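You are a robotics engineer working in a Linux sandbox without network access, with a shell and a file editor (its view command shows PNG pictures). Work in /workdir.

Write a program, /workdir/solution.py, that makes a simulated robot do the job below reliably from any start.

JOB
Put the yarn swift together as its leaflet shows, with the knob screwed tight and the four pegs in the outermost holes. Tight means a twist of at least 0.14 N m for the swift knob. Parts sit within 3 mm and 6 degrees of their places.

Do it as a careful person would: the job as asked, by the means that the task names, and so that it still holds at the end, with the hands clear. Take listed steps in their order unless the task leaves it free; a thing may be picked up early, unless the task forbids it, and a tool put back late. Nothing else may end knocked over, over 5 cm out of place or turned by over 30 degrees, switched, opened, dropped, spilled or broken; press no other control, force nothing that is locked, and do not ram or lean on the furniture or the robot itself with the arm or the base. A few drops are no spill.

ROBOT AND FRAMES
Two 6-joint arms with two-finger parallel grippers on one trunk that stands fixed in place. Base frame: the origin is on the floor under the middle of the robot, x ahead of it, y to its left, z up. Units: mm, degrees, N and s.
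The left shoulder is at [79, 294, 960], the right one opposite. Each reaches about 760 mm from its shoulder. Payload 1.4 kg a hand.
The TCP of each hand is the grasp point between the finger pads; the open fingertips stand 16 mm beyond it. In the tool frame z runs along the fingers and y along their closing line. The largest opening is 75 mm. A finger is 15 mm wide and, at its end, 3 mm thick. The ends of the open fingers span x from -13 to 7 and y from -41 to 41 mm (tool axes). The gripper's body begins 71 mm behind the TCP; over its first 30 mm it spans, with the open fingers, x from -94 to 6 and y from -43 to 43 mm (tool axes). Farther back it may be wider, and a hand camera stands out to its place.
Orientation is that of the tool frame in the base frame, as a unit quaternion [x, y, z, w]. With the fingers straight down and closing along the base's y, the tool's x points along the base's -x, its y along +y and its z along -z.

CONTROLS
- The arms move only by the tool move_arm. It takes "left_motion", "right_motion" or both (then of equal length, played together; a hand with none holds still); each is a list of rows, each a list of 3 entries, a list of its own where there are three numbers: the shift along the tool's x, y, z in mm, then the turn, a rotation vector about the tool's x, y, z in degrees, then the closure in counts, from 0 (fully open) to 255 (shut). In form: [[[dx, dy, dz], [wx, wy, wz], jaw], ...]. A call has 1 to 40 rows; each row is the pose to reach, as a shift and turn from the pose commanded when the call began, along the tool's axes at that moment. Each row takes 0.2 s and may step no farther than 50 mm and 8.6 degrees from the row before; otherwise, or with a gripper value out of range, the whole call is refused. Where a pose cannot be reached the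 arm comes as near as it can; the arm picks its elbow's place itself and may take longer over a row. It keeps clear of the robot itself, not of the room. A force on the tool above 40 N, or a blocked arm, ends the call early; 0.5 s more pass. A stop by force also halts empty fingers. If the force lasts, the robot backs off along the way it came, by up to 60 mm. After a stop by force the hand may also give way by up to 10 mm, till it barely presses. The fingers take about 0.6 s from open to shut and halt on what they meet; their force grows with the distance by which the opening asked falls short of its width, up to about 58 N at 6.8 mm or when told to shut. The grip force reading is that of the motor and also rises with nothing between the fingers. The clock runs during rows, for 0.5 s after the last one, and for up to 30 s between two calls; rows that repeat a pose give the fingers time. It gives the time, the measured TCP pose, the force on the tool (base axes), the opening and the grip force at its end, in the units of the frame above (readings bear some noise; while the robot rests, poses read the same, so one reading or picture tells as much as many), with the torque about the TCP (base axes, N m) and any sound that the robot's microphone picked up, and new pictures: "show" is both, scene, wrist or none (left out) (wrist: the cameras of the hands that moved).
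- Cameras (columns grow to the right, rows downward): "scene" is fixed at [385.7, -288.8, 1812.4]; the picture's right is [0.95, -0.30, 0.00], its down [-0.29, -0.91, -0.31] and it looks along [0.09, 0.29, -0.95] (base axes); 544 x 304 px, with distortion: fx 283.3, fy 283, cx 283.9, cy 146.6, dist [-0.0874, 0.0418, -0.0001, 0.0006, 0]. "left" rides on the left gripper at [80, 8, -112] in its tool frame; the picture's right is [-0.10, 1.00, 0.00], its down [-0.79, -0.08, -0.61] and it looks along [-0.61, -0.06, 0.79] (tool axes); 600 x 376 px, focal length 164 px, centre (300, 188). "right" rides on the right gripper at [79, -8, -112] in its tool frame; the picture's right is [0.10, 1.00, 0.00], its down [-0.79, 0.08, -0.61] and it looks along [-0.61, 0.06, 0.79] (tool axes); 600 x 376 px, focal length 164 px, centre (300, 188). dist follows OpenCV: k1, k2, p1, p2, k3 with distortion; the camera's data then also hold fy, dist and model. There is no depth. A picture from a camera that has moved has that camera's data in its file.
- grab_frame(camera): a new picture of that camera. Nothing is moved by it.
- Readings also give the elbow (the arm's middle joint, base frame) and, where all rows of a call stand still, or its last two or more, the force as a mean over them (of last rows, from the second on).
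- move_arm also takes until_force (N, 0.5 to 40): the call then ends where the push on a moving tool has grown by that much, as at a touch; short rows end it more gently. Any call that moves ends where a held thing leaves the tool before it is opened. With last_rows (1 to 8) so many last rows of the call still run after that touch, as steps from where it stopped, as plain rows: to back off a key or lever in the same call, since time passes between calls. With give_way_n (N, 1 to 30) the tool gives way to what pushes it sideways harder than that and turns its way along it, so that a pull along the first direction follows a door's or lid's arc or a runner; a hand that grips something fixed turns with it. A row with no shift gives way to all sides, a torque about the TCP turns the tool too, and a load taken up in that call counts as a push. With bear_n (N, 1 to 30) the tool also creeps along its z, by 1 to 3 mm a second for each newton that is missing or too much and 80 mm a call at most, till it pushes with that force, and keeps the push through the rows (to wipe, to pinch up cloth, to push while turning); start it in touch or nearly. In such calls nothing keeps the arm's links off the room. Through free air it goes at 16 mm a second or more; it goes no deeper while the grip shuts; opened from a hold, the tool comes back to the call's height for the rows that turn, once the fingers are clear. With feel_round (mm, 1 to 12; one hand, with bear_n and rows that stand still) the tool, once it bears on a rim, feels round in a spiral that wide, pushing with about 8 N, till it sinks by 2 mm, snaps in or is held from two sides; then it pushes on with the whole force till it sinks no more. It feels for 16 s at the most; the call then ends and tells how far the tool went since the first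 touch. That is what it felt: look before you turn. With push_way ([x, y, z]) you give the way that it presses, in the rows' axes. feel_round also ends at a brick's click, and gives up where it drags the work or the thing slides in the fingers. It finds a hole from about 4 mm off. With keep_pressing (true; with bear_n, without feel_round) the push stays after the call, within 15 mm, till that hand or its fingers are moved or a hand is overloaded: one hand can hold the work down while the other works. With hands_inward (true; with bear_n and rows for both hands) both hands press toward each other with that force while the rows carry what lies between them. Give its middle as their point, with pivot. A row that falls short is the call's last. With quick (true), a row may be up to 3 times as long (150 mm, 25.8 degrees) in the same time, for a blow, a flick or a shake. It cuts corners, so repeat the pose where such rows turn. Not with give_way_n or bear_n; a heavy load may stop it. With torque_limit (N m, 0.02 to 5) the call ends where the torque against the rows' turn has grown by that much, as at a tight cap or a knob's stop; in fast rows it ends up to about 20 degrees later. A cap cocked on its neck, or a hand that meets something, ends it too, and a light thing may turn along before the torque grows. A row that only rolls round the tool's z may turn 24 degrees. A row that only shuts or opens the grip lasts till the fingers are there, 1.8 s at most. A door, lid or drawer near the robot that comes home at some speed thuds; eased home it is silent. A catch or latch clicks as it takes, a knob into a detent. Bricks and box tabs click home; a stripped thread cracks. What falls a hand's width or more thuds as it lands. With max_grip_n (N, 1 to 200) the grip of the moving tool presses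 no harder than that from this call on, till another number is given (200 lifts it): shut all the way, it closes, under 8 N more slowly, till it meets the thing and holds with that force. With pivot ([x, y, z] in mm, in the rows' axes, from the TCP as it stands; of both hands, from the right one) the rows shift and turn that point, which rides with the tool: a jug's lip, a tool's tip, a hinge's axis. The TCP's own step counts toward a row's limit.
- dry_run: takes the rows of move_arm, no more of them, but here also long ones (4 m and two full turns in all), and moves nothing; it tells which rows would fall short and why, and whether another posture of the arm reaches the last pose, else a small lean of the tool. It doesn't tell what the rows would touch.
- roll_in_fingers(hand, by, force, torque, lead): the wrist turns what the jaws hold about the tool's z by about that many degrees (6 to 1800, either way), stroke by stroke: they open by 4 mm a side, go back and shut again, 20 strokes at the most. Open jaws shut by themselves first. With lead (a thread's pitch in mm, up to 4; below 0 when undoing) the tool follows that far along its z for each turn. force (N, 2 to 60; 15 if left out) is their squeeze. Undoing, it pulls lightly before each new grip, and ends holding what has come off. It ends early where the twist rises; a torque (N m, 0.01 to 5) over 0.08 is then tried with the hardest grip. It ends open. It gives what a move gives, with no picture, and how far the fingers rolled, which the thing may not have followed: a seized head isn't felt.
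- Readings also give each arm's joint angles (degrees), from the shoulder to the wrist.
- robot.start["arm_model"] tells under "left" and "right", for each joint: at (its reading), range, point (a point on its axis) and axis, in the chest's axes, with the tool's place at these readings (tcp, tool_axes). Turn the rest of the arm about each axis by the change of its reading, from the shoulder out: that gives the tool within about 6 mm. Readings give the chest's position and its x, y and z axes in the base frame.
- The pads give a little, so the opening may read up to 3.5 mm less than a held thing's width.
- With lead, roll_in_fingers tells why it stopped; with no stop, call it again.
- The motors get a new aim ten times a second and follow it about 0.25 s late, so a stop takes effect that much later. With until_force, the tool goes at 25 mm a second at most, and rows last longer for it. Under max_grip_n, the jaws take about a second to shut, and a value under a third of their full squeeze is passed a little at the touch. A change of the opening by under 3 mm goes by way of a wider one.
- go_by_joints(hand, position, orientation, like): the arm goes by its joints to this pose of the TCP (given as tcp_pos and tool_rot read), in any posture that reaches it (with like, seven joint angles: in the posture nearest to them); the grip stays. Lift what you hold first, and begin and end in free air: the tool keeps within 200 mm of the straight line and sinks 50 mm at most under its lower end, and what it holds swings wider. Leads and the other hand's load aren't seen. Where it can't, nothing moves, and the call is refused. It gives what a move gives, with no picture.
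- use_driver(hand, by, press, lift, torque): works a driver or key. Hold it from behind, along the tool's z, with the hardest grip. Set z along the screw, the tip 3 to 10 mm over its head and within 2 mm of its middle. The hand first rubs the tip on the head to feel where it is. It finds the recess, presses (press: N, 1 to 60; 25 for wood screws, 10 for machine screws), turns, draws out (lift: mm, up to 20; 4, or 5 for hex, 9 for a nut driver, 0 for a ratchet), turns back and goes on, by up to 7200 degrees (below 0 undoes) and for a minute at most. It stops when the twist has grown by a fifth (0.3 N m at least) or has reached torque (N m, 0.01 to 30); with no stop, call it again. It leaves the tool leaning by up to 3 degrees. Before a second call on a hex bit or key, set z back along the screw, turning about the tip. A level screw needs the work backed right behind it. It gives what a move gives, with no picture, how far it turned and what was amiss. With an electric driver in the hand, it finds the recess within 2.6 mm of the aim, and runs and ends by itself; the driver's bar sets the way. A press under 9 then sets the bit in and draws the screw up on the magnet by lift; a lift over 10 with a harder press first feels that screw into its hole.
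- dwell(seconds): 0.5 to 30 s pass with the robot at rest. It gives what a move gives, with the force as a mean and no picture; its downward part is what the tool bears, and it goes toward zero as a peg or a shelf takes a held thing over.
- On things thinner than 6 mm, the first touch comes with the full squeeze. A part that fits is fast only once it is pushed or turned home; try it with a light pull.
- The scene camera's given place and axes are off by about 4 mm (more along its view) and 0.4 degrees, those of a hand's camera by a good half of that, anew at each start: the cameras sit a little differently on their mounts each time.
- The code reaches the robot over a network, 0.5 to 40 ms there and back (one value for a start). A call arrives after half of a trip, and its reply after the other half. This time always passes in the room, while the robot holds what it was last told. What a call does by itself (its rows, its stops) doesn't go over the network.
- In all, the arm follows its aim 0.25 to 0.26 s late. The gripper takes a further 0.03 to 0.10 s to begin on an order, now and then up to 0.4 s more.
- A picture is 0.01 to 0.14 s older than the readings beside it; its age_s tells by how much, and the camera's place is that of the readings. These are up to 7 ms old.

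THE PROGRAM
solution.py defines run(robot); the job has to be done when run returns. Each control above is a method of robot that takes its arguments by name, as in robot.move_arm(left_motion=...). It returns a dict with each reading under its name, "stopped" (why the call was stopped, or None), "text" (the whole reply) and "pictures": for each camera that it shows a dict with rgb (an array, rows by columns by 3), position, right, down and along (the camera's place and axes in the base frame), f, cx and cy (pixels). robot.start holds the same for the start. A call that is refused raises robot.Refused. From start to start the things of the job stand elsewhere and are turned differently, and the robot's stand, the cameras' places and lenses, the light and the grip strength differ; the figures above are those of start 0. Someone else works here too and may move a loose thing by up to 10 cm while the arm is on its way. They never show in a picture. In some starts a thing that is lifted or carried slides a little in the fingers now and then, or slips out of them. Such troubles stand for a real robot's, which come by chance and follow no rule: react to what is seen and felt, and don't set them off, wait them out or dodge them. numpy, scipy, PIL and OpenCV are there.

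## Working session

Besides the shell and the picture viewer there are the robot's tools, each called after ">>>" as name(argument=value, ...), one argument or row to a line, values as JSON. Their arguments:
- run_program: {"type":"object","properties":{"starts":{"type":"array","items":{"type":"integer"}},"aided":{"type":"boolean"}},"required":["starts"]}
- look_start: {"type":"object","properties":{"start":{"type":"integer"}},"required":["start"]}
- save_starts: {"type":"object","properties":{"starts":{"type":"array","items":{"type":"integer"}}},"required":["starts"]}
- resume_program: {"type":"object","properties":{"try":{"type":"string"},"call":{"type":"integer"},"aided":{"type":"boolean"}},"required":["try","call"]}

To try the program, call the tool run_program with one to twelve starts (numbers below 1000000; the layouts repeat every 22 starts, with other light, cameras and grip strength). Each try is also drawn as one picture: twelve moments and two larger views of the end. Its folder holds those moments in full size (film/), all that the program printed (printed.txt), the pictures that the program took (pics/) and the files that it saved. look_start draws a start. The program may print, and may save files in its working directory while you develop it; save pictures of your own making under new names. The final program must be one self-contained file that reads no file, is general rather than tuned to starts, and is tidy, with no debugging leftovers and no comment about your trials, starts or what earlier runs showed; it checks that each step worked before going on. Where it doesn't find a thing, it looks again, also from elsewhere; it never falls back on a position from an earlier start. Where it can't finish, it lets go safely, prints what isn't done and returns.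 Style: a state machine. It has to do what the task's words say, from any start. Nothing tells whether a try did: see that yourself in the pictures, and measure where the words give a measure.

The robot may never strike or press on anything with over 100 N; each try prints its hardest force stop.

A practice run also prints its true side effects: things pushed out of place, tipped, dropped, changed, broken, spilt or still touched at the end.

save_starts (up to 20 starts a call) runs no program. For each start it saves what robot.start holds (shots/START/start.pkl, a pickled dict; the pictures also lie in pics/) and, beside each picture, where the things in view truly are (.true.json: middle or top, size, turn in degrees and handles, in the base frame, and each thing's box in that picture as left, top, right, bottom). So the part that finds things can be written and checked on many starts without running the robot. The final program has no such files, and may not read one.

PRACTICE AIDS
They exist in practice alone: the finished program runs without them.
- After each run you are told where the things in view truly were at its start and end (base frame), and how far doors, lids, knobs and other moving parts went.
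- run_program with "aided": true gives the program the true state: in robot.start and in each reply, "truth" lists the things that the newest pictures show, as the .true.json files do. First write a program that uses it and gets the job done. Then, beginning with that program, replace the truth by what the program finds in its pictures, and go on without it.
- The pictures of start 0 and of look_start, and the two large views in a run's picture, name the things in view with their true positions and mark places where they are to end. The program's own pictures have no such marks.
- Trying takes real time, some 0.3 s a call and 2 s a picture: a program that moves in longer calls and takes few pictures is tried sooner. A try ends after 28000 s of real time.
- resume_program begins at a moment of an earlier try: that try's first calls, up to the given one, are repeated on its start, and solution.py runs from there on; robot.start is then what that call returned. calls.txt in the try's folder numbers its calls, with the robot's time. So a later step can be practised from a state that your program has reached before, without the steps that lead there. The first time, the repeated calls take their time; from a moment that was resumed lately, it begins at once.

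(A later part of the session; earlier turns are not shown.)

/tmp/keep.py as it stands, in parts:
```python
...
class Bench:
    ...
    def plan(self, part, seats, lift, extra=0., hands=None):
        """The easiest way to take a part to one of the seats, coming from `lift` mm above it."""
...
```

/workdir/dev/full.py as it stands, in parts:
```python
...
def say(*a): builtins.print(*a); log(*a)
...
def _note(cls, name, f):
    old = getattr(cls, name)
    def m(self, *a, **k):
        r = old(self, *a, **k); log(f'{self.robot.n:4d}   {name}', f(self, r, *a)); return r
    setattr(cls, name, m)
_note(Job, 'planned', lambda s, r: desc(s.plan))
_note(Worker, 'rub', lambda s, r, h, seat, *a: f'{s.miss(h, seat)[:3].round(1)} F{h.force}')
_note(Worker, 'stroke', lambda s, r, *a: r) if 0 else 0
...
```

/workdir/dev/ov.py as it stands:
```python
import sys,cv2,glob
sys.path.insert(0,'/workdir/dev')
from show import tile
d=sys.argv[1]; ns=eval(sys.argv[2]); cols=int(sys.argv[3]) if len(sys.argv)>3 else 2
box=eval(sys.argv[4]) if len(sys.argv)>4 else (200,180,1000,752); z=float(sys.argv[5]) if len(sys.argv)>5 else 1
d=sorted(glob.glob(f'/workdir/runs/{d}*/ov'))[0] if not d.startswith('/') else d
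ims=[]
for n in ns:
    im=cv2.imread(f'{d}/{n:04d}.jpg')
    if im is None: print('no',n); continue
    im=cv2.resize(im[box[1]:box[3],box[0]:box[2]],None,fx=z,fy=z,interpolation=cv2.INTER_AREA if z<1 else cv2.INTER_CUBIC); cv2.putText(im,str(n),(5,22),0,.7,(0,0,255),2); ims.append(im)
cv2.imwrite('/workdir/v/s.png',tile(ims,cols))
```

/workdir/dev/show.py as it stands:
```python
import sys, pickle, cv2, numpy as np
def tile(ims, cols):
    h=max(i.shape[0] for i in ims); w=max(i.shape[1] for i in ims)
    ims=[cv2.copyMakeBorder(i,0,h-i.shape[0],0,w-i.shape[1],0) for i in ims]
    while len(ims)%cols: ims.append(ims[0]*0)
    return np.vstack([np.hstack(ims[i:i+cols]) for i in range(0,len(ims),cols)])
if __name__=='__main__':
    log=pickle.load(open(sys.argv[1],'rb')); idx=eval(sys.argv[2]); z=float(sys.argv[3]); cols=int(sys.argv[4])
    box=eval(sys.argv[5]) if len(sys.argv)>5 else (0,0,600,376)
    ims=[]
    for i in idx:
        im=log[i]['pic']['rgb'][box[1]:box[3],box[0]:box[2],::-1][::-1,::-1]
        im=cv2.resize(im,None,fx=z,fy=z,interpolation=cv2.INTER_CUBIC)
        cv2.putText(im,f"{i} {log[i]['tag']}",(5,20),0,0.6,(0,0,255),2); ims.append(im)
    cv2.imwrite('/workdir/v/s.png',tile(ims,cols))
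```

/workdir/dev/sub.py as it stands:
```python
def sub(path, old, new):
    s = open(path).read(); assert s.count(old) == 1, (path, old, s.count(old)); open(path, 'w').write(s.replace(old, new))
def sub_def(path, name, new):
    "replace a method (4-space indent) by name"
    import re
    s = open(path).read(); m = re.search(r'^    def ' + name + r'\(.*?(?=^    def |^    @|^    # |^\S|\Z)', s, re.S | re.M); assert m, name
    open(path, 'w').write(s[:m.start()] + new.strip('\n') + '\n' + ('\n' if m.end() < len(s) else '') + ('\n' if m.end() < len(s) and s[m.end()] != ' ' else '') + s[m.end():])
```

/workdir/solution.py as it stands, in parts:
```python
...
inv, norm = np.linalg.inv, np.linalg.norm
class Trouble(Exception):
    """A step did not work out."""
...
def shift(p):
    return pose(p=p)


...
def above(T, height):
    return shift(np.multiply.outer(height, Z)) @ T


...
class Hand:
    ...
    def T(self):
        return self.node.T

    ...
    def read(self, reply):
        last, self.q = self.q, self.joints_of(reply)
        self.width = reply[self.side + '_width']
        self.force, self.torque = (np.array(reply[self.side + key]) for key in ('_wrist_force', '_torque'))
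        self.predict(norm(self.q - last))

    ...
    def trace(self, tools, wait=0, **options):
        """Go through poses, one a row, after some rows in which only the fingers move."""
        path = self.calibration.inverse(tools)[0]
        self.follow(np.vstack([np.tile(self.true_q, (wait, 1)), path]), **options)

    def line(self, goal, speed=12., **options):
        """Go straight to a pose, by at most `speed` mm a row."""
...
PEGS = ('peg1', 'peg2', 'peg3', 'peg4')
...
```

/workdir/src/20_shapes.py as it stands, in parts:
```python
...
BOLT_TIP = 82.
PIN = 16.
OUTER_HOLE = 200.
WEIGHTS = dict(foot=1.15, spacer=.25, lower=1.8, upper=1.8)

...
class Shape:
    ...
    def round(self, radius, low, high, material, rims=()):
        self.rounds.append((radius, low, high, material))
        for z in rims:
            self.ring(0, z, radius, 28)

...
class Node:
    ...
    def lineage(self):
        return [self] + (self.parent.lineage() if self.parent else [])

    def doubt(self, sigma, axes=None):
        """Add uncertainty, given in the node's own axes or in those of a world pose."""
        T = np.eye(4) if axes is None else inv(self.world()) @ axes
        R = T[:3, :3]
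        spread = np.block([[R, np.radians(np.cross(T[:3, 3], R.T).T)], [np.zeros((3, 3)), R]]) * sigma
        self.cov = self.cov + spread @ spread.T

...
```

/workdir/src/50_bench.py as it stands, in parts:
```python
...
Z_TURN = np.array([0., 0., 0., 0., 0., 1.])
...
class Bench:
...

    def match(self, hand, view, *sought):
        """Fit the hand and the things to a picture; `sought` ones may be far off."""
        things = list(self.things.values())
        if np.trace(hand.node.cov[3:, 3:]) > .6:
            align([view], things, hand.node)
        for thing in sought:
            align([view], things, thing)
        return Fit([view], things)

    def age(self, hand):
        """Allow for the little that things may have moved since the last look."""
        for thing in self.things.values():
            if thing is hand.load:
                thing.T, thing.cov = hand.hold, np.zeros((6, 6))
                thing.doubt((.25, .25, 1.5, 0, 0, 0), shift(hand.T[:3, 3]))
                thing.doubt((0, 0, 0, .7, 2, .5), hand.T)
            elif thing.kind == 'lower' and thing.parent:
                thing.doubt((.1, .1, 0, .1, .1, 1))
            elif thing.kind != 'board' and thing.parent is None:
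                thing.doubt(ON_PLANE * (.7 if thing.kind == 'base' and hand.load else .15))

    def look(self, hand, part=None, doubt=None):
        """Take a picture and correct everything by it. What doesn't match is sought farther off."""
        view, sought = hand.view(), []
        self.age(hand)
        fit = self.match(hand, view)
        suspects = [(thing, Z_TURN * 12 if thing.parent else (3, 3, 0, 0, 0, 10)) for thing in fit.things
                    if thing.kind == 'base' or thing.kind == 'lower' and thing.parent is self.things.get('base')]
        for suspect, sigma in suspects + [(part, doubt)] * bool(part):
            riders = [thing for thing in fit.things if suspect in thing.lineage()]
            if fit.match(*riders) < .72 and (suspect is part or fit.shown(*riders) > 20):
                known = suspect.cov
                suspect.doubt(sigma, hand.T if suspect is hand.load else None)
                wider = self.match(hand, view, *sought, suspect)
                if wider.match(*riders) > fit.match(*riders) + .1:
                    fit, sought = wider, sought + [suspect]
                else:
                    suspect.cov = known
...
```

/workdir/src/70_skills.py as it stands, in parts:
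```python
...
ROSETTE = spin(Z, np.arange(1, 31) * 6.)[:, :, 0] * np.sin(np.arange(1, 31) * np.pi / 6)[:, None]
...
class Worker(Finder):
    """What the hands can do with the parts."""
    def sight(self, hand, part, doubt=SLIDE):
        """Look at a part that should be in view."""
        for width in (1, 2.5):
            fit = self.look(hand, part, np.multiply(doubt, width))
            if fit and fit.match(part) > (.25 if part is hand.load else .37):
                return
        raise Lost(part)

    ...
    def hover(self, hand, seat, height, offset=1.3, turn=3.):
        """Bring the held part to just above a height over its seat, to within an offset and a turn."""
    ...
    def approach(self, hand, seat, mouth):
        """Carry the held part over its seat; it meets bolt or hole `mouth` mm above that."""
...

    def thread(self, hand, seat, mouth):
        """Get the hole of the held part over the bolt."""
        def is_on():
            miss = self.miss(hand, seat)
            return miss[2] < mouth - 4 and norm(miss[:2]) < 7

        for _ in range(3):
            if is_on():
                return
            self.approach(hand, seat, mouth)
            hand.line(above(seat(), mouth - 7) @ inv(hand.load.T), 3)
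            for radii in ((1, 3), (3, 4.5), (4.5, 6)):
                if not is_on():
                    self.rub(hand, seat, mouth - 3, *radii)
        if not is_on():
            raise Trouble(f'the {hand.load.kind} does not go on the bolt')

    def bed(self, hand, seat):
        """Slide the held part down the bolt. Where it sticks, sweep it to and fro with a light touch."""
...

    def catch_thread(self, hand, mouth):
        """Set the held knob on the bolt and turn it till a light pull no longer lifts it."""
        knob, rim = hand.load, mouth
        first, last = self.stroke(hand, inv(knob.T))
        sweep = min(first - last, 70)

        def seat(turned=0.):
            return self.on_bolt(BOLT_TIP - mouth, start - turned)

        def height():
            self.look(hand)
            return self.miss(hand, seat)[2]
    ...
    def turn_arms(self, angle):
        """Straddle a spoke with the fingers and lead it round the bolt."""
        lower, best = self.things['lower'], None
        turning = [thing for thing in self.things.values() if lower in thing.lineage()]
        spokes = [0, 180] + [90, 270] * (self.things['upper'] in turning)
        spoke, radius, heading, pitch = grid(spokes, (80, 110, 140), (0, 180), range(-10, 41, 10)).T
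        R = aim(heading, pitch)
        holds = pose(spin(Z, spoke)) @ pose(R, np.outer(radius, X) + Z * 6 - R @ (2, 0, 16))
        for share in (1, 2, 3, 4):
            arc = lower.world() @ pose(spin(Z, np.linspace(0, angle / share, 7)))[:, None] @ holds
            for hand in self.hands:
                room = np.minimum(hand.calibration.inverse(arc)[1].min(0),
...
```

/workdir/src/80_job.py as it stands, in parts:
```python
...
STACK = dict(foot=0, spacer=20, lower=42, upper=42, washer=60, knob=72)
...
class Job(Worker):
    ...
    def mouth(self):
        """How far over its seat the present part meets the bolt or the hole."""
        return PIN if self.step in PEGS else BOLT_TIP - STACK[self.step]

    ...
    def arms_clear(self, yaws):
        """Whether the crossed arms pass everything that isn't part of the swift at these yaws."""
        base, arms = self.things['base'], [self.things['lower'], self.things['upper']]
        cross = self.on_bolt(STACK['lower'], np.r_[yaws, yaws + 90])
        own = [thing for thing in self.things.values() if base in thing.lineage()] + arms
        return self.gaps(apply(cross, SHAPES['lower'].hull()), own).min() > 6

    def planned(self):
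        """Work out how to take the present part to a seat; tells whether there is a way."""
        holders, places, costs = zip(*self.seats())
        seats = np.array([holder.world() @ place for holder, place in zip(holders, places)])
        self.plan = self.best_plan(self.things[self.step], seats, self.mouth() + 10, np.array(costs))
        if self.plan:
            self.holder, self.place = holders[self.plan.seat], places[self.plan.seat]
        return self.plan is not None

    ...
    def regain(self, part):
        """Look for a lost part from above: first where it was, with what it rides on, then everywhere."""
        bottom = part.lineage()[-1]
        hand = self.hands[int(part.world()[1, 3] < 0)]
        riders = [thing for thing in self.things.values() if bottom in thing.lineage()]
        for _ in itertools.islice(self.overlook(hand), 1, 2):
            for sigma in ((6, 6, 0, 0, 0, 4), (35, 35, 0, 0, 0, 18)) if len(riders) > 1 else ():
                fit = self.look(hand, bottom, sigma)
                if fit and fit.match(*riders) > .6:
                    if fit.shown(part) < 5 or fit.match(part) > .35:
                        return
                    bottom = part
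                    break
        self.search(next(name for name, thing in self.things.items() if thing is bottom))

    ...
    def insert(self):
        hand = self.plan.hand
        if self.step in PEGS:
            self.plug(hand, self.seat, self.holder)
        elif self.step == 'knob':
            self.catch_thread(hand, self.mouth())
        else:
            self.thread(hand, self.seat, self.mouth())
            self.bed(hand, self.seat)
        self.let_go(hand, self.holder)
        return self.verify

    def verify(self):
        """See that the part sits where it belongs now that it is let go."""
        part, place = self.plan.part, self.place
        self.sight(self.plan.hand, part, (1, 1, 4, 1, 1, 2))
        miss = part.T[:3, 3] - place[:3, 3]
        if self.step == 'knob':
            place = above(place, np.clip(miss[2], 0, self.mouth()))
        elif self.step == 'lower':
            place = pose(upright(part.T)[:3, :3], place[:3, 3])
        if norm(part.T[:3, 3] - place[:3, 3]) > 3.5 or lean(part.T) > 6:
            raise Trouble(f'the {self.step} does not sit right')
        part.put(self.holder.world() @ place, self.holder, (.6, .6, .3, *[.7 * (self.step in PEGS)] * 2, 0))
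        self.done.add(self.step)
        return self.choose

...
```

```bash
cd /workdir && cut -c1-200 runs/038_start9/log.txt | sed -n '150,345p' | grep -v "pick  "
```

```text
 222   planned knob r c 0.3 off  -3 z19 pitch 24 roll  0 seat 4
== 232 t390.5 insert knob
 235 r hover     0.92 [465. -85. 871.] F[ 1.  1. -0.] w30.4 knob 0.92/19 [466.9 -81.6 862.2] y36.9 t1.1 TRUE d[-4.1 -5.6  0.2] y-28 t0 miss[ 1.1  0.  22. ][-1.1 -0.9 31.2]
 237 r hover     0.92 [464. -85. 858.] F[-2. -1. -1.] w30.4 knob 0.90/17 [466.1 -82.3 849.5] y37.4 t0.3 TRUE d[-3.9 -5.3 -0.5] y-28 t2 miss[-0.3  0.  22.4][-1.1 -1.9 18.5]
 239 r hover     0.92 [465. -84. 853.] F[-4. -2. -2.] w30.4 knob 0.90/19 [467.4 -81.3 844.5] y37.4 t0.4 TRUE d[-4.6 -5.3 -0.5] y-27 t2 miss[-0.4  0.  22.5][-0.6 -0.3 13.5]
 241 r height    0.92 [467. -84. 846.] F[2. 1. 4.] w30.4 knob 0.53/18 [468.6 -81.2 838.4] y37.4 t0.6 TRUE d[-4.4 -6.2  0.4] y-27 t1 miss[-0.6 -0.1 22.6][-0.1  0.8  7.4]
 243 r height    0.92 [465. -81. 846.] F[-3. -2.  5.] w30.4 knob 0.59/17 [468.2 -81.7 838.2] y-32.3 t0.5 TRUE d[-3.8 -5.7  0.2] y-97 t0 miss[  0.4  -0.2 -47.1][-0.1 -0.3  7.2]
 245 r height    0.92 [462. -82. 847.] F[-2. -2. -5.] w30.4 knob 0.73/18 [465.8 -82.7 838.7] y-32.7 t0.4 TRUE d[-4.2 -5.7 -0.3] y-97 t1 miss[ -0.1  -0.4 -47.3][-0.2 -0.1  7.7]
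== 248 t411.9 verify knob
 249 r verify    0.92 [464. -80. 882.] F[ 2.  1. -2.] w42.4 knob 0.76/29 [465.5 -82.5 837.6] y-33.0 t0.4 TRUE d[-3.5 -4.5 -0.4] y-98 t0
== 249 t411.9 screw_down tightening
 251 r tighten   0.92 [466. -83. 885.] F[-4. -1. -0.] w45.6 knob 0.73/25 [464.6 -83.5 837.6] y13.9 t0.0 TRUE d[-4.4 -5.5 -0.4] y-98 t0
 253   twist -0.02 F[-0.2  1.   1.7]
 254   twist 0.04 F[3.3 2.7 3.1]
 255   twist 0.1 F[ 0.  -0.4  2.4]
 256   twist 0.06 F[-2.9 -2.5  3. ]
 257   twist 0.08 F[-4.6 -2.1  1.8]
 259 r tighten   0.89 [465. -85. 849.] F[-3. -2. -0.] w45.4 knob 0.69/31 [464.5 -83.4 837.3] y13.7 t0.0 TRUE d[-4.5 -5.4  0.3] y82 t0
 261   twist 0.0 F[-3.5 -1.4 -0.8]
 262   twist 0.06 F[4.  2.8 3.3]
 263   twist 0.07 F[5.2 2.8 1.1]
 264   twist 0.04 F[-2.6 -1.4  1.8]
 265   twist 0.05 F[-0.3 -0.4  4.5]
 267 r tighten   0.86 [465. -84. 849.] F[ 1. -1. -1.] w45.1 knob 0.78/31 [464.4 -83.4 836.9] y13.2 t0.0 TRUE d[-3.6 -5.4 -0.1] y-98 t0
 269   twist -0.03 F[-1.2 -0.5  0.3]
 270   twist 0.03 F[3.9 2.2 2.4]
 271   twist 0.07 F[-0.3  0.6 -1. ]
 272   twist 0.07 F[-5.3 -3.4  1.6]
 273   twist 0.02 F[-3.6 -1.9  2.8]
 275 r tighten   0.87 [465. -84. 849.] F[-5. -3. -1.] w45.4 knob 0.76/30 [464.3 -83.7 836.5] y13.2 t0.0 TRUE d[-3.7 -5.7  0.5] y82 t0
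 277   twist 0.01 F[-2.5 -2.5  0.8]
 278   twist 0.06 F[4.1 2.7 2.4]
 279   twist 0.08 F[-1.8 -0.4  0.8]
 280   twist 0.05 F[2.9 2.1 2.1]
 281   twist 0.08 F[-3.4 -1.8  2.6]
 283 r tighten   0.87 [465. -84. 848.] F[-2. -1. -0.] w45.4 knob 0.74/30 [464.2 -83.7 836. ] y13.3 t0.0 TRUE d[-3.8 -5.7  0. ] y-98 t0
 285   twist -0.06 F[-0.3  0.4  0.4]
 286   twist 0.08 F[-0.9 -0.7  0. ]
 287   twist 0.09 F[6.2 3.1 3.3]
 288   twist 0.05 F[-0.5 -1.2  4.4]
 289   twist 0.07 F[-0.2 -0.7  3.7]
 291 r tighten   0.86 [465. -85. 848.] F[-2. -2.  0.] w45.4 knob 0.78/30 [464.2 -83.9 835.6] y13.1 t0.0 TRUE d[-3.8 -5.9  0.6] y82 t0
 293   twist -0.05 F[ 0.4 -0.3  0.7]
 294   twist 0.04 F[3.6 1.5 3. ]
 295   twist 0.06 F[3.3 1.9 2. ]
 296   twist 0.09 F[-6.2 -2.9  1. ]
 297   twist 0.05 F[-1.1 -0.1  3.6]
 299 r tighten   0.88 [465. -84. 847.] F[-2. -1. -0.] w45.4 knob 0.81/29 [464.1 -84.  835.1] y13.4 t0.0 TRUE d[-3.9 -6.   0.1] y-98 t0
 301   twist -0.04 F[-2.1 -0.2  0.7]
 302   twist 0.06 F[2.5 1.2 1.2]
 303   twist 0.06 F[1.7 0.9 1.7]
 304   twist 0.04 F[-4.7 -1.4  3.1]
 305   twist 0.06 F[-3.8 -2.5  2.7]
 307 r tighten   0.89 [465. -85. 847.] F[-4. -3.  0.] w45.1 knob 0.85/28 [464.1 -84.  834.7] y13.2 t0.0 TRUE d[-3.9 -6.   0.7] y81 t0
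 309   twist -0.02 F[1.9 0.2 1. ]
 310   twist 0.09 F[4.  4.  2.7]
 311   twist 0.04 F[ 0.1 -0.9 -0.2]
 312   twist 0.05 F[-4.6 -2.2  1.3]
 313   twist 0.05 F[-4.  -2.4  2.3]
 315 r tighten   0.88 [465. -85. 847.] F[-1. -1.  2.] w45.4 knob 0.87/27 [464.  -83.8 834.2] y13.1 t0.0 TRUE d[-4.  -5.8  0.2] y-99 t0
 317   twist -0.01 F[ 0.  -0.2  0.8]
 318   twist 0.09 F[3.9 1.9 0.7]
 319   twist 0.06 F[0.9 0.4 0.9]
 320   twist 0.05 F[-4.5 -3.5  1.2]
 321   twist 0.06 F[-7.1 -4.5  3.2]
 323 r tighten   0.89 [465. -84. 847.] F[-1. -1.  0.] w45.1 knob 0.87/27 [463.9 -83.8 833.7] y13.3 t0.0 TRUE d[-4.1 -5.8  0.7] y81 t0
 325   twist -0.06 F[-3.9 -2.9  0.1]
 326   twist 0.05 F[4.  2.7 3.1]
 327   twist 0.07 F[2.7 1.8 1. ]
 328   twist 0.1 F[-1.7 -0.3  2.7]
 329   twist 0.07 F[-3.6 -1.6  1.8]
 331 r tighten   0.89 [465. -85. 845.] F[-4. -2. -0.] w45.1 knob 0.92/29 [464.  -83.9 833.2] y13.1 t0.0 TRUE d[-4.  -5.9  0.2] y-99 t0
 333   twist -0.03 F[-1.6 -0.1  1.3]
 334   twist 0.05 F[3.9 1.4 4. ]
 335   twist 0.07 F[1.5 1.2 0.9]
 336   twist 0.01 F[-4.  -1.4  1.9]
 337   twist 0.06 F[-3.  -1.3  2. ]
 339 r tighten   0.90 [465. -85. 845.] F[-3. -3.  0.] w45.1 knob 0.94/32 [463.9 -84.  832.7] y13.2 t0.0 TRUE d[-4.1 -6.   0.7] y81 t0
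 341   twist -0.05 F[-0.6 -1.5  1.1]
 342   twist 0.06 F[5.2 2.2 2.1]
 343   twist 0.09 F[3.  1.3 2.4]
 344   twist 0.23 F[-0.7  0.3  4.1]
 346 r tighten   0.90 [463. -84. 843.] F[ 4.  1. -0.] w45.8 knob 0.97/33 [463.7 -83.8 832.5] y12.9 t0.0 TRUE d[-4.3 -5.8  0.5] y-30 t0
 348   twist -0.02 F[ 0.9 -0.1  0.1]
 349   twist 0.23 F[-1.9 -1.   1.1]
== 351 t648.1 fetch peg1
 351   planned peg l c 0.2 off  -0 z90 pitch 35 roll  0 seat23
== 362 t667.6 insert peg1
 365 l hover     0.90 [503. 113. 919.] F[-3. -0. -0.] w13.7 peg 1.00/32 [504.1 112.8 893.8] y-117.5 t0.4 TRUE d[-4.9 -5.2 -0.2] y-118 t0 miss[-0.3  0.2 -0. ][ 0.5 -2.8 37. ]
 367 l hover     0.90 [506. 113. 909.] F[0. 0. 1.] w13.7 peg 0.99/30 [506.5 113.2 883.8] y-117.3 t0.2 TRUE d[-4.5 -4.8 -0.2] y-118 t0 miss[-0.   0.   0.1][-0.2 -0.4 27. ]
 370 l depth     0.87 [507. 113. 890.] F[ 0.  0. -1.] w13.7 lower 0.93/126 [463.9 -82.2 800.3] y-102.6 t0.1 TRUE d[-4.1 -5.2  0.3] y-103 t0 miss[ 0.1 -0.2  0.1][ 0.2 -0.   7.7]
 372 l depth     0.87 [507. 113. 883.] F[2. 2. 1.] w13.7 lower 0.96/125 [463.8 -82.3 800.3] y-102.9 t0.1 TRUE d[-4.2 -5.3  0.3] y-103 t0 miss[ 0.5 -0.2  0.4][0.3 0.1 1. ]
== 374 t687.1 verify peg1
 375 l verify    0.91 [504. 113. 951.] F[-1.  0. -3.] w25.6 peg 0.85/41 [508.3 112.8 856.2] y-117.5 t0.4 TRUE d[-4.7 -5.2  1.2] y-118 t0
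== 375 t687.1 fetch peg2
 375   planned peg l c 0.2 off   0 z90 pitch 35 roll  0 seat48
== 383 t699.4 insert peg2
 386 l hover     0.88 [268. -39. 921.] F[-0.  1. -1.] w13.9 peg 1.00/32 [269.1 -40.4 894.8] y167.9 t0.7 TRUE d[-3.9 -6.4 -1.2] y168 t1 miss[-0.3  0.4  0.2][-1.  -0.7 38.6]
 388 l hover     0.87 [267. -40. 908.] F[ 1. -0.  1.] w13.9 peg 1.00/32 [267.8 -40.8 881. ] y167.7 t0.7 TRUE d[-4.2 -5.8 -1. ] y168 t1 miss[-0.5 -0.   0. ][ 0.5  0.1 24.9]
 391 l depth     0.85 [268. -39. 892.] F[ 2. -2.  0.] w13.9 upper 0.69/176 [464.  -82.7 800.4] y167.5 t0.1 TRUE d[-4.  -5.7  0.4] y167 t180 miss[-0.3  0.2  0.1][-0.3  0.3  8.7]
 393 l depth     0.84 [267. -39. 884.] F[0. 1. 2.] w13.9 upper 0.67/168 [463.9 -82.6 800.4] y167.6 t0.1 TRUE d[-4.1 -5.6  0.4] y168 t180 miss[-0.1  0.3  0.1][-0.   0.4  0.9]
== 395 t722.7 verify peg2
 396 l verify    0.88 [266. -38. 952.] F[-0. -1. -2.] w25.8 peg 0.97/44 [268.5 -39.1 856. ] y167.6 t0.4 TRUE d[-3.5 -5.1 -0. ] y168 t0
== 396 t722.7 fetch peg3
 396   planned peg r c 1.5 off   1 z90 pitch 50 roll  0 seat19
== 407 t748.2 insert peg3
 411 r hover     0.96 [ 419. -275.  920.] F[-0.  0.  1.] w14.3 peg 0.98/42 [ 420.1 -276.5  895.1] y-177.9 t0.5 TRUE d[-2.9 -6.5  0.1] y-178 t1 miss[-0.7  0.2 -0.2][-1.4 -0.4 38.3]
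 413 r hover     0.96 [ 418. -276.  907.] F[ 1. -1.  1.] w14.3 peg 1.00/42 [ 418.6 -277.6  881.8] y-177.7 t0.5 TRUE d[-3.4 -6.6 -0.2] y-178 t1 miss[-0.7 -0.   0.1][ 0.3 -1.1 24.8]
 416 r depth     0.96 [ 418. -275.  891.] F[-0. -0. -1.] w14.3 lower 0.95/104 [463.7 -82.7 800.3] y-102.9 t0.4 TRUE d[-4.3 -5.7  0.3] y-103 t0 miss[-0.3  0.2  0.2][-0.6 -0.3  9. ]
 418 r depth     0.96 [ 418. -275.  880.] F[-1.  0.  1.] w14.3 lower 0.94/108 [463.3 -82.6 800.4] y-102.9 t0.2 TRUE d[-4.7 -5.6  0.4] y-103 t0 miss[-0.1 -0.3  0.2][-0.4 -0.  -0. ]
== 420 t773.9 verify peg3
 421 r verify    0.91 [ 417. -275.  952.] F[ 1.  2. -1.] w25.2 peg 0.92/61 [ 419.5 -277.9  855.7] y-177.7 t0.4 TRUE d[-2.5 -5.9 -0.3] y-178 t0
== 421 t773.9 fetch peg4
 421   planned peg r c 2.9 off   1 z89 pitch 60 roll  0 seat 4
== 432 t790.5 insert peg4
 435 r hover     0.96 [ 657. -127.  918.] F[ 5.  2. -0.] w14.7 peg 0.95/49 [ 657.2 -128.   891.1] y-133.3 t1.1 TRUE d[-3.8 -6.   1.1] y-133 t1 miss[ 0.9 -0.6 -1. ][ 2.3  3.3 34.5]
 437 r hover     0.97 [ 658. -126.  911.] F[0. 0. 2.] w14.7 peg 1.00/49 [ 658.9 -126.3  884.1] y-132.6 t0.1 TRUE d[-4.1 -5.3  1.1] y-132 t2 miss[-0.1  0.  -0.4][ 0.8  0.6 27.7]
 439 r hover     0.95 [ 658. -126.  904.] F[-0.  1.  1.] w14.7 peg 1.00/49 [ 658.8 -126.2  877. ] y-132.3 t0.3 TRUE d[-4.2 -5.2  1. ] y-132 t1 miss[ 0.1 -0.3 -0.2][ 1.1  0.8 20.6]
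 441 r hover     0.93 [ 659. -126.  903.] F[ 0. -0.  2.] w14.7 peg 1.00/49 [ 659.5 -125.7  876.2] y-132.0 t0.1 TRUE d[-3.5 -5.7  1.2] y-132 t1 miss[ 0.  -0.1  0.1][ 0.4 -0.1 19.8]
 444 r depth     0.94 [ 658. -126.  889.] F[ 4.  2. -0.] w14.7 upper 0.86/58 [464.1 -83.2 800.4] y167.8 t0.1 TRUE d[-3.9 -6.2  0.4] y168 t180 miss[ 0.2 -0.8  0.3][1.4 0.7 4.9]
 446 r depth     0.91 [ 658. -127.  884.] F[-3. -1.  1.] w14.7 upper 0.83/70 [464.7 -83.7 800.4] y167.4 t0.1 TRUE d[-3.3 -6.7  0.4] y167 t180 miss[0.1 0.1 0.1][1.3 0.5 0.6]
== 448 t813.2 verify peg4
 449 r verify    0.82 [ 657. -125.  950.] F[-1.  0. -2.] w25.6 peg 0.72/58 [ 658.2 -126.3  856.7] y-132.5 t0.4 TRUE d[-4.8 -5.3  0.7] y-132 t0
== 449 t813.2 inspect inspection
 451 r turn_arms 0.82 [481. -10. 854.] F[-1.  0.  0.] w45.8 lower 0.89/54 [464.1 -82.7 800.4] y-102.5 t0.1 TRUE d[-3.9 -5.7  0.4] y-103 t0
 453 r turn_arms 0.80 [481. -10. 833.] F[ 0. -0.  2.] w45.8 lower 0.80/44 [463.9 -82.8 800.4] y-102.4 t0.1 TRUE d[-4.1 -5.8  0.4] y-103 t0
 459 r turn_arms 0.67 [516. -34. 845.] F[-0.  0. -2.] w41.8 lower 0.11/48 [463.6 -83.4 800.4] y-132.3 t0.0 TRUE d[-4.4 -5.4  0.4] y-134 t0
 460 r turn_arms 0.67 [516. -34. 845.] F[-0.  0. -2.] w41.8 lower 0.10/49 [463.6 -83.4 800.4] y-132.3 t0.0 TRUE d[-4.4 -5.4  0.4] y-134 t0
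!! 460 inspection/inspect: the lower is not where it was ['m', 'turn_arms', 'sight']
== 460 t831.3 recover inspection
 462 r overlook  0.84 [ 410. -348.  972.] F[3. 0. 1.] w74.8
 464 r overlook  0.85 [ 428. -249.  947.] F[ 1. -0.  0.] w74.8
 465 r regain    0.86 [ 428. -249.  947.] F[ 1. -0.  0.] w74.8 base 0.83/35 [463.6 -84.3 759. ] y-46.7 t0.0 TRUE d[ -4.4  -6.3 -31. ] y-48 t0
== 465 t841.2 inspect inspection
 467 r turn_arms 0.88 [ 541. -154.  855.] F[-4. -1. -0.] w45.8 lower 0.00/21 [463.6 -83.  800.4] y-132.2 t0.4 TRUE d[-4.4 -5.   0.4] y-134 t0
 468 r turn_arms 0.89 [ 541. -154.  855.] F[-4. -1. -0.] w45.8 lower 0.00/21 [463.5 -83.  800.4] y-132.3 t0.4 TRUE d[-4.5 -5.   0.4] y-134 t0
!! 468 inspection/inspect: the lower is not where it was ['m', 'turn_arms', 'sight']
== 468 t847.6 recover inspection
 470 r overlook  0.85 [ 408. -347.  971.] F[2. 0. 0.] w74.8
 472 r overlook  0.86 [ 428. -249.  946.] F[ 3. -0.  1.] w74.8
 473 r regain    0.87 [ 428. -249.  946.] F[ 3. -0.  1.] w74.8 base 0.93/36 [463.6 -84.2 759. ] y-46.9 t0.0 TRUE d[ -4.4  -6.2 -31. ] y-48 t0
== 473 t855.2 inspect inspection
 475 r turn_arms 0.88 [ 541. -153.  856.] F[-2. -2.  0.] w45.8 lower 0.00/22 [463.5 -83.1 800.4] y-132.2 t0.5 TRUE d[-4.5 -5.1  0.4] y-134 t0
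 476 r turn_arms 0.88 [ 541. -153.  856.] F[-2. -2.  0.] w45.8 lower 0.00/22 [463.5 -83.1 800.4] y-132.3 t0.5 TRUE d[-4.5 -5.1  0.4] y-134 t0
!! 476 inspection/inspect: the lower is not where it was ['m', 'turn_arms', 'sight']
== 476 t861.7 recover inspection
 478 r overlook  0.85 [ 408. -347.  971.] F[ 4. -0.  1.] w74.8
 480 r overlook  0.86 [ 428. -248.  946.] F[ 4. -1.  1.] w74.8
 481 r regain    0.86 [ 428. -248.  946.] F[ 4. -1.  1.] w74.8 base 0.90/35 [463.6 -84.2 759. ] y-46.9 t0.0 TRUE d[ -4.4  -6.2 -31. ] y-48 t0
== 481 t869.3 inspect inspection
 483 r turn_arms 0.88 [ 541. -154.  855.] F[-5. -2. -1.] w45.8 lower 0.00/22 [463.6 -83.2 800.4] y-132.2 t0.5 TRUE d[-4.4 -5.2  0.4] y-134 t0
 484 r turn_arms 0.88 [ 541. -154.  855.] F[-5. -2. -1.] w45.8 lower 0.00/22 [463.6 -83.1 800.4] y-132.3 t0.5 TRUE d[-4.4 -5.1  0.4] y-134 t0
!! 484 inspection/inspect: the lower is not where it was ['m', 'turn_arms', 'sight']
== 484 t875.7 recover inspection
 486 r overlook  0.86 [ 407. -347.  969.] F[ 3.  0. -0.] w74.8
 488 r overlook  0.87 [ 427. -248.  946.] F[ 2. -0.  0.] w74.8
 489 r regain    0.87 [ 427. -248.  946.] F[ 2. -0.  0.] w74.8 base 0.93/36 [463.6 -84.2 759. ] y-46.9 t0.0 TRUE d[ -4.4  -6.2 -31. ] y-48 t0
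== 489 t883.3 inspect inspection
 491 r turn_arms 0.87 [ 539. -154.  856.] F[-3. -2. -0.] w45.8 lower 0.00/25 [463.7 -83.1 800.4] y-132.3 t0.6 TRUE d[-4.3 -5.1  0.4] y-134 t0
 492 r turn_arms 0.87 [ 539. -154.  856.] F[-3. -2. -0.] w45.8 lower 0.00/25 [463.7 -83.1 800.4] y-132.3 t0.5 TRUE d[-4.3 -5.1  0.4] y-134 t0
!! 492 inspection/inspect: the lower is not where it was ['m', 'turn_arms', 'sight']
== 492 t889.7 recover inspection
 494 r overlook  0.87 [ 409. -347.  970.] F[4. 0. 1.] w74.8
 496 r overlook  0.87 [ 428. -249.  946.] F[ 4.  0. -0.] w74.8
 497 r regain    0.87 [ 428. -249.  946.] F[ 4.  0. -0.] w74.8 base 0.92/36 [463.7 -84.2 759. ] y-47.0 t0.0 TRUE d[ -4.3  -6.2 -31. ] y-48 t0
== 497 t897.4 inspect inspection
 499 r turn_arms 0.87 [ 541. -153.  855.] F[-2. -2. -1.] w45.8 lower 0.00/23 [463.7 -83.2 800.4] y-132.2 t0.5 TRUE d[-4.3 -5.2  0.4] y-134 t0
 500 r turn_arms 0.88 [ 541. -153.  855.] F[-2. -2. -1.] w45.8 lower 0.00/23 [463.7 -83.2 800.4] y-132.2 t0.5 TRUE d[-4.3 -5.2  0.4] y-134 t0
!! 500 inspection/inspect: the lower is not where it was ['m', 'turn_arms', 'sight']
== 500 t903.8 recover inspection
 502 r overlook  0.87 [ 408. -346.  971.] F[6. 1. 2.] w74.8
 504 r overlook  0.87 [ 427. -247.  947.] F[2. 0. 1.] w74.8
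```

```bash
cd /workdir && python dev/ov.py 038_start3 "[29,32,43,46,55,93]" 3 "(250,180,950,752)" .75
```

```text
(no output)
```

View /workdir/v/s.png

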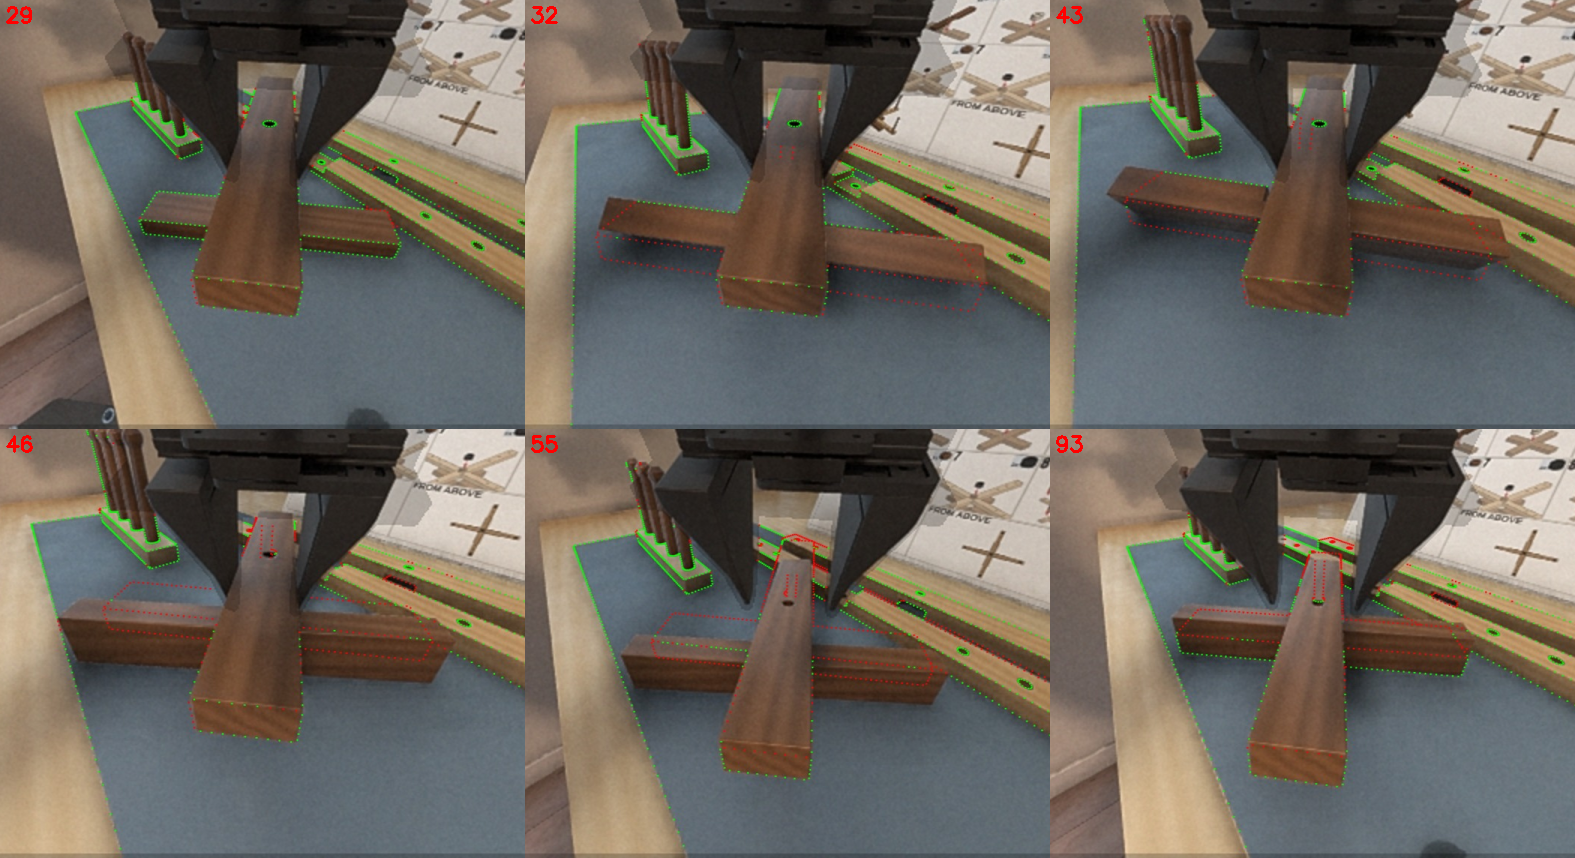

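```bash
cd /workdir && python - <<'EOF'
import sys; sys.path.insert(0, 'dev')
from sub import *
f = 'src/70_skills.py'
sub_def(f, 'rub', '''
    def feel(self, hand, seat, height, size):
        """Lead the held part to and fro over the mouth of its fit. The soft arm slides it only at a light touch."""
        hand.trace(above(shift(size * ROSETTE) @ seat(), height + np.linspace(.5, -3.5, len(ROSETTE))) @ inv(hand.load.T))

    def sink(self, hand, seat, goal):
        """Lower the held part to a height over its seat, feeling for the way where it sticks; tells whether it got there."""
        for size in (3, 4, 5, None):
            hand.line(above(seat(), goal - 3) @ inv(hand.load.T), 4)
            self.sight(hand, hand.load)
            miss = self.miss(hand, seat)
            if norm(miss[:2]) > 7:
                break
            if miss[2] < goal + 2.5:
                return True
            if size:
                self.feel(hand, seat, miss[2], size)
        return False
''')
sub_def(f, 'thread', '''
    def thread(self, hand, seat, mouth):
        """Get the hole of the held part over the bolt and slide it down to its seat."""
        for _ in range(3):
            miss = self.miss(hand, seat)
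            if miss[2] > mouth - 4 or norm(miss[:2]) > 7:
                self.approach(hand, seat, mouth)
                if not self.sink(hand, seat, mouth - 6.5):
                    continue
            if hand.load.kind in NOTCH:
                hand.line(above(seat(), 19) @ inv(hand.load.T), 5)
                self.hover(hand, seat, 9, 4, .6)
            if self.sink(hand, seat, 0):
                return
        raise Trouble(f'the {hand.load.kind} does not go down the bolt')
''')
sub_def(f, 'bed', '')
s = open(f).read().replace('\n\n\n    def catch_thread', '\n\n    def catch_thread'); open(f, 'w').write(s)
sub(f, "if fit and fit.match(part) > (.25 if part is hand.load else .37):", "if fit and fit.match(*self.riders(part)) > (.25 if part is hand.load else .37):")
sub('src/20_shapes.py', "PIN = 16.\n", "PIN = 16.\nNOTCH = dict(foot=10., upper=9.)\n")
b = 'src/50_bench.py'
sub(b, "    def match(self, hand, view, *sought):", '''    def riders(self, part):
        """The part and all that rides on it."""
        return [thing for thing in self.things.values() if part in thing.lineage()]

    def match(self, hand, view, *sought):''')
sub(b, "riders = [thing for thing in fit.things if suspect in thing.lineage()]", "riders = self.riders(suspect)")
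sub(b, "            elif thing.kind != 'board' and thing.parent is None:", "            elif thing.kind == 'upper' and thing.parent:\n                thing.doubt(Z_TURN * .5)\n            elif thing.kind != 'board' and thing.parent is None:")
sub(f, "turning = [thing for thing in self.things.values() if lower in thing.lineage()]", "turning = self.riders(lower)")
j = 'src/80_job.py'
sub(j, "return PIN if self.step in PEGS else BOLT_TIP - STACK[self.step]", "return PIN if self.step in PEGS else BOLT_TIP - STACK[self.step] - NOTCH.get(self.step, 0)")
sub(j, "seats, self.mouth() + 10, np.array(costs))", "seats, self.mouth() + NOTCH.get(self.step, 0) + 10, np.array(costs))")
sub(j, "            self.bed(hand, self.seat)\n", "")
sub(j, "own = [thing for thing in self.things.values() if base in thing.lineage()] + arms", "own = self.riders(base) + arms")
sub(j, "riders = [thing for thing in self.things.values() if bottom in thing.lineage()]", "riders = self.riders(bottom)")
sub(j, "        self.sight(self.plan.hand, part, (1, 1, 4, 1, 1, 2))\n", "        part.T[:2, 3], part.cov = place[:2, 3], np.diag(np.square([.6, .6, 1.5, 1.5, 1.5, 1.5]))\n        self.sight(self.plan.hand, part, (1, 1, 4, 1, 1, 2))\n")
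sub('dev/full.py', """_note(Worker, 'rub', lambda s, r, h, seat, *a: f'{s.miss(h, seat)[:3].round(1)} F{h.force}')""", """_note(Worker, 'feel', lambda s, r, h, seat, *a: f'{s.miss(h, seat)[:3].round(1)} F{h.force}')""")
EOF
cat > dev/x21.py <<'EOF'
RESUME = {3: '038_start3/state_24.pkl', 9: '038_start9/state_132.pkl'}
_thread = Worker.thread
def thread(self, hand, seat0, mouth):
    part = hand.load; rng = np.random.default_rng(2); foot = part.kind == 'foot'
    if not foot:
        self.approach(hand, seat0, mouth); say('tip', self.sink(hand, seat0, mouth - 6.5))
    for k in range(24):
        o = np.array([(0, 0, 0), (2.5, 0, 0), (0, 2.5, 0), (-2.5, 0, 0), (0, -2.5, 0), (2, 2, 0), (-2, -2, 0), (0, 0, 0)][k % 8])
        seat = lambda: seat0() @ shift(o)
        if foot: self.approach(hand, seat, mouth)
        else:
            hand.line(above(seat(), 16) @ inv(part.T), 5); self.hover(hand, seat, 9, 4, .6)
        goal = mouth - 6.5 if foot else 0
        out = f'{self.robot.n} {o[:2]} hov{self.miss(hand, seat0)[:3].round(1)}'
        for size in (3, 4, 5, None):
            hand.line(above(seat(), goal - 3) @ inv(part.T), 4)
            self.sight(hand, part); miss = self.miss(hand, seat0)
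            out += f' | {miss[:3].round(1)}'
            if norm(miss[:2]) > 9: out += 'FAR'; break
            if miss[2] < goal + 2.5: out += ' IN'; break
            if size: self.feel(hand, seat, miss[2], size)
        say(out.replace('  ', ' '))
    raise SystemExit
Worker.thread = thread
_run = run
def run(robot):
    try: _run(robot)
    except SystemExit: pass
EOF
dev/mk dev/head.py dev/full.py dev/x21.py; python -c "import ast;ast.parse(open('solution.py').read())"
```

```text
(no output)
```

>>> resume_program(
  try="038_start3",
  call=24,
  aided=true,
)

```text
start 3: the program ran to its end; ended at 386 s after 251 calls; force stops 0; side effects: swift foot is still touched; picture: runs/039_start3/film.png
truly, at the start (base frame, mm): cross foot middle [458.0, -543.0, 757.0], turned -151.0 degrees; nylon spacer middle [355.0, -417.0, 755.0], turned -82.0 degrees; wooden washer middle [421.0, -265.0, 755.0], turned 82.0 degrees; swift arm middle [587.0, -97.0, 758.0], turned -90.0 degrees; swift arm middle [648.0, -157.0, 758.0], turned -90.0 degrees; skein peg middle [472.0, 203.0, 816.0], turned -90.0 degrees; skein peg middle [472.0, 153.0, 816.0], turned -90.0 degrees; skein peg middle [472.0, 103.0, 816.0], turned -90.0 degrees; skein peg middle [472.0, 53.0, 816.0], turned -90.0 degrees; swift knob middle [565.0, -433.0, 759.0], turned -147.0 degrees
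truly, at the end (base frame, mm): cross foot middle [470.0, -121.0, 822.0], turned -135.0 degrees; nylon spacer middle [355.0, -417.0, 755.0], turned -82.0 degrees; wooden washer middle [421.0, -265.0, 755.0], turned 82.0 degrees; swift arm middle [587.0, -97.0, 758.0], turned -90.0 degrees; swift arm middle [648.0, -157.0, 758.0], turned -90.0 degrees; skein peg middle [472.0, 203.0, 816.0], turned -90.0 degrees; skein peg middle [472.0, 153.0, 816.0], turned -90.0 degrees; skein peg middle [472.0, 103.0, 816.0], turned -90.0 degrees; skein peg middle [472.0, 53.0, 816.0], turned -90.0 degrees; swift knob middle [565.0, -433.0, 759.0], turned -147.0 degrees; swift base middle [471.0, -123.0, 790.0], turned -45.0 degrees; blue parts board middle [522.0, -127.0, 754.0], turned -90.0 degrees; yarn swift leaflet middle [860.0, -82.0, 873.0], turned -87.0 degrees
31 [0 0] hov[-0.1 1. 77.8] | [ 0.2 -0.1 66. ] IN
41 [2.5 0. ] hov[ 3.3 -0.4 77.2] | [ 6.4 0.3 73.8] | [ 7.9 0.8 74. ] | [ 2.5 -0.1 65.1] IN
55 [0. 2.5] hov[-0.2 3.6 76.8] | [ 4.9 3.3 73.8] | [ 1.  1.2 66.1] IN
66 [-2.5 0. ] hov[-2. -0.1 80.7] | [-2.2 -0.6 65.1] IN
72 [ 0. -2.5] hov[-1. -2.3 82. ] | [ 0.2 -2.5 64.5] IN
78 [2 2] hov[ 2.2 2.4 82.1] | [ 7.  2.5 74. ] | [ 8.8 2.8 73.8]FAR
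87 [-2 -2] hov[-2.1 -2. 81.9] | [-2. -2.7 65.2] IN
100 [0 0] hov[ 0.1 0.3 76.4] | [ 0.2 0.1 64.3] IN
110 [0 0] hov[ 0.5 -0.7 77.2] | [-0.2 0.4 65.3] IN
116 [2.5 0. ] hov[ 2.2 0.7 81.9] | [ 1.4 0.9 65.5] IN
122 [0. 2.5] hov[-0.  1.2 82.1] | [ 5.7 3. 74.1] | [ 6.2 2.4 73.8] | [ 5.9 2.1 73.9] | [ 5.2 2.2 73.4]
139 [-2.5 0. ] hov[-1.8 0.5 78.2] | [-2.2 -1.5 64.8] IN
147 [ 0. -2.5] hov[-0.8 -2.2 77.8] | [ 0.3 -2.4 64.6] IN
155 [2 2] hov[ 1.7 2.4 79.8] | [ 5.  2.2 73.8] | [ 9.1 2.3 73.7]FAR
171 [-2 -2] hov[-3.6 -1.6 73.4] | [-2.1 -2.1 64.8] IN
177 [0 0] hov[-0.9 -0. 82.6] | [-0.9 0.4 64.9] IN
185 [0 0] hov[ 0.9 0.8 80.1] | [-0.2 0.7 64.5] IN
193 [2.5 0. ] hov[ 2.1 -0.2 79.1] | [ 7.8 0.1 74.1] | [ 8.5 0.7 73.7] | [ 7.1 0.2 73.2] | [ 1.2 -1. 65.3] IN
210 [0. 2.5] hov[ 0.4 3.3 79.5] | [ 3.3 3.6 73.7] | [ 7.1 5. 73.9] | [ 0.9 0.7 64.7] IN
224 [-2.5 0. ] hov[-1.5 -0.3 80.3] | [-2. -0.7 65.4] IN
234 [ 0. -2.5] hov[-0.5 -2.6 75.8] | [ 0.3 -2.9 65.5] IN
244 [2 2] hov[ 2.4 2.9 77.5] | [ 6.5 3.3 74.2] | [ 7.4 2.6 73.5] | [ 7.2 3. 73.9] | [ 7.1 2.7 73.5]
261 [-2 -2] hov[-2.5 -2.2 78.8] | [-1.5 -2.8 64.2] IN
273 [0 0] hov[-0.1 1.1 74. ] | [ 0.3 0.6 64.6] IN
```

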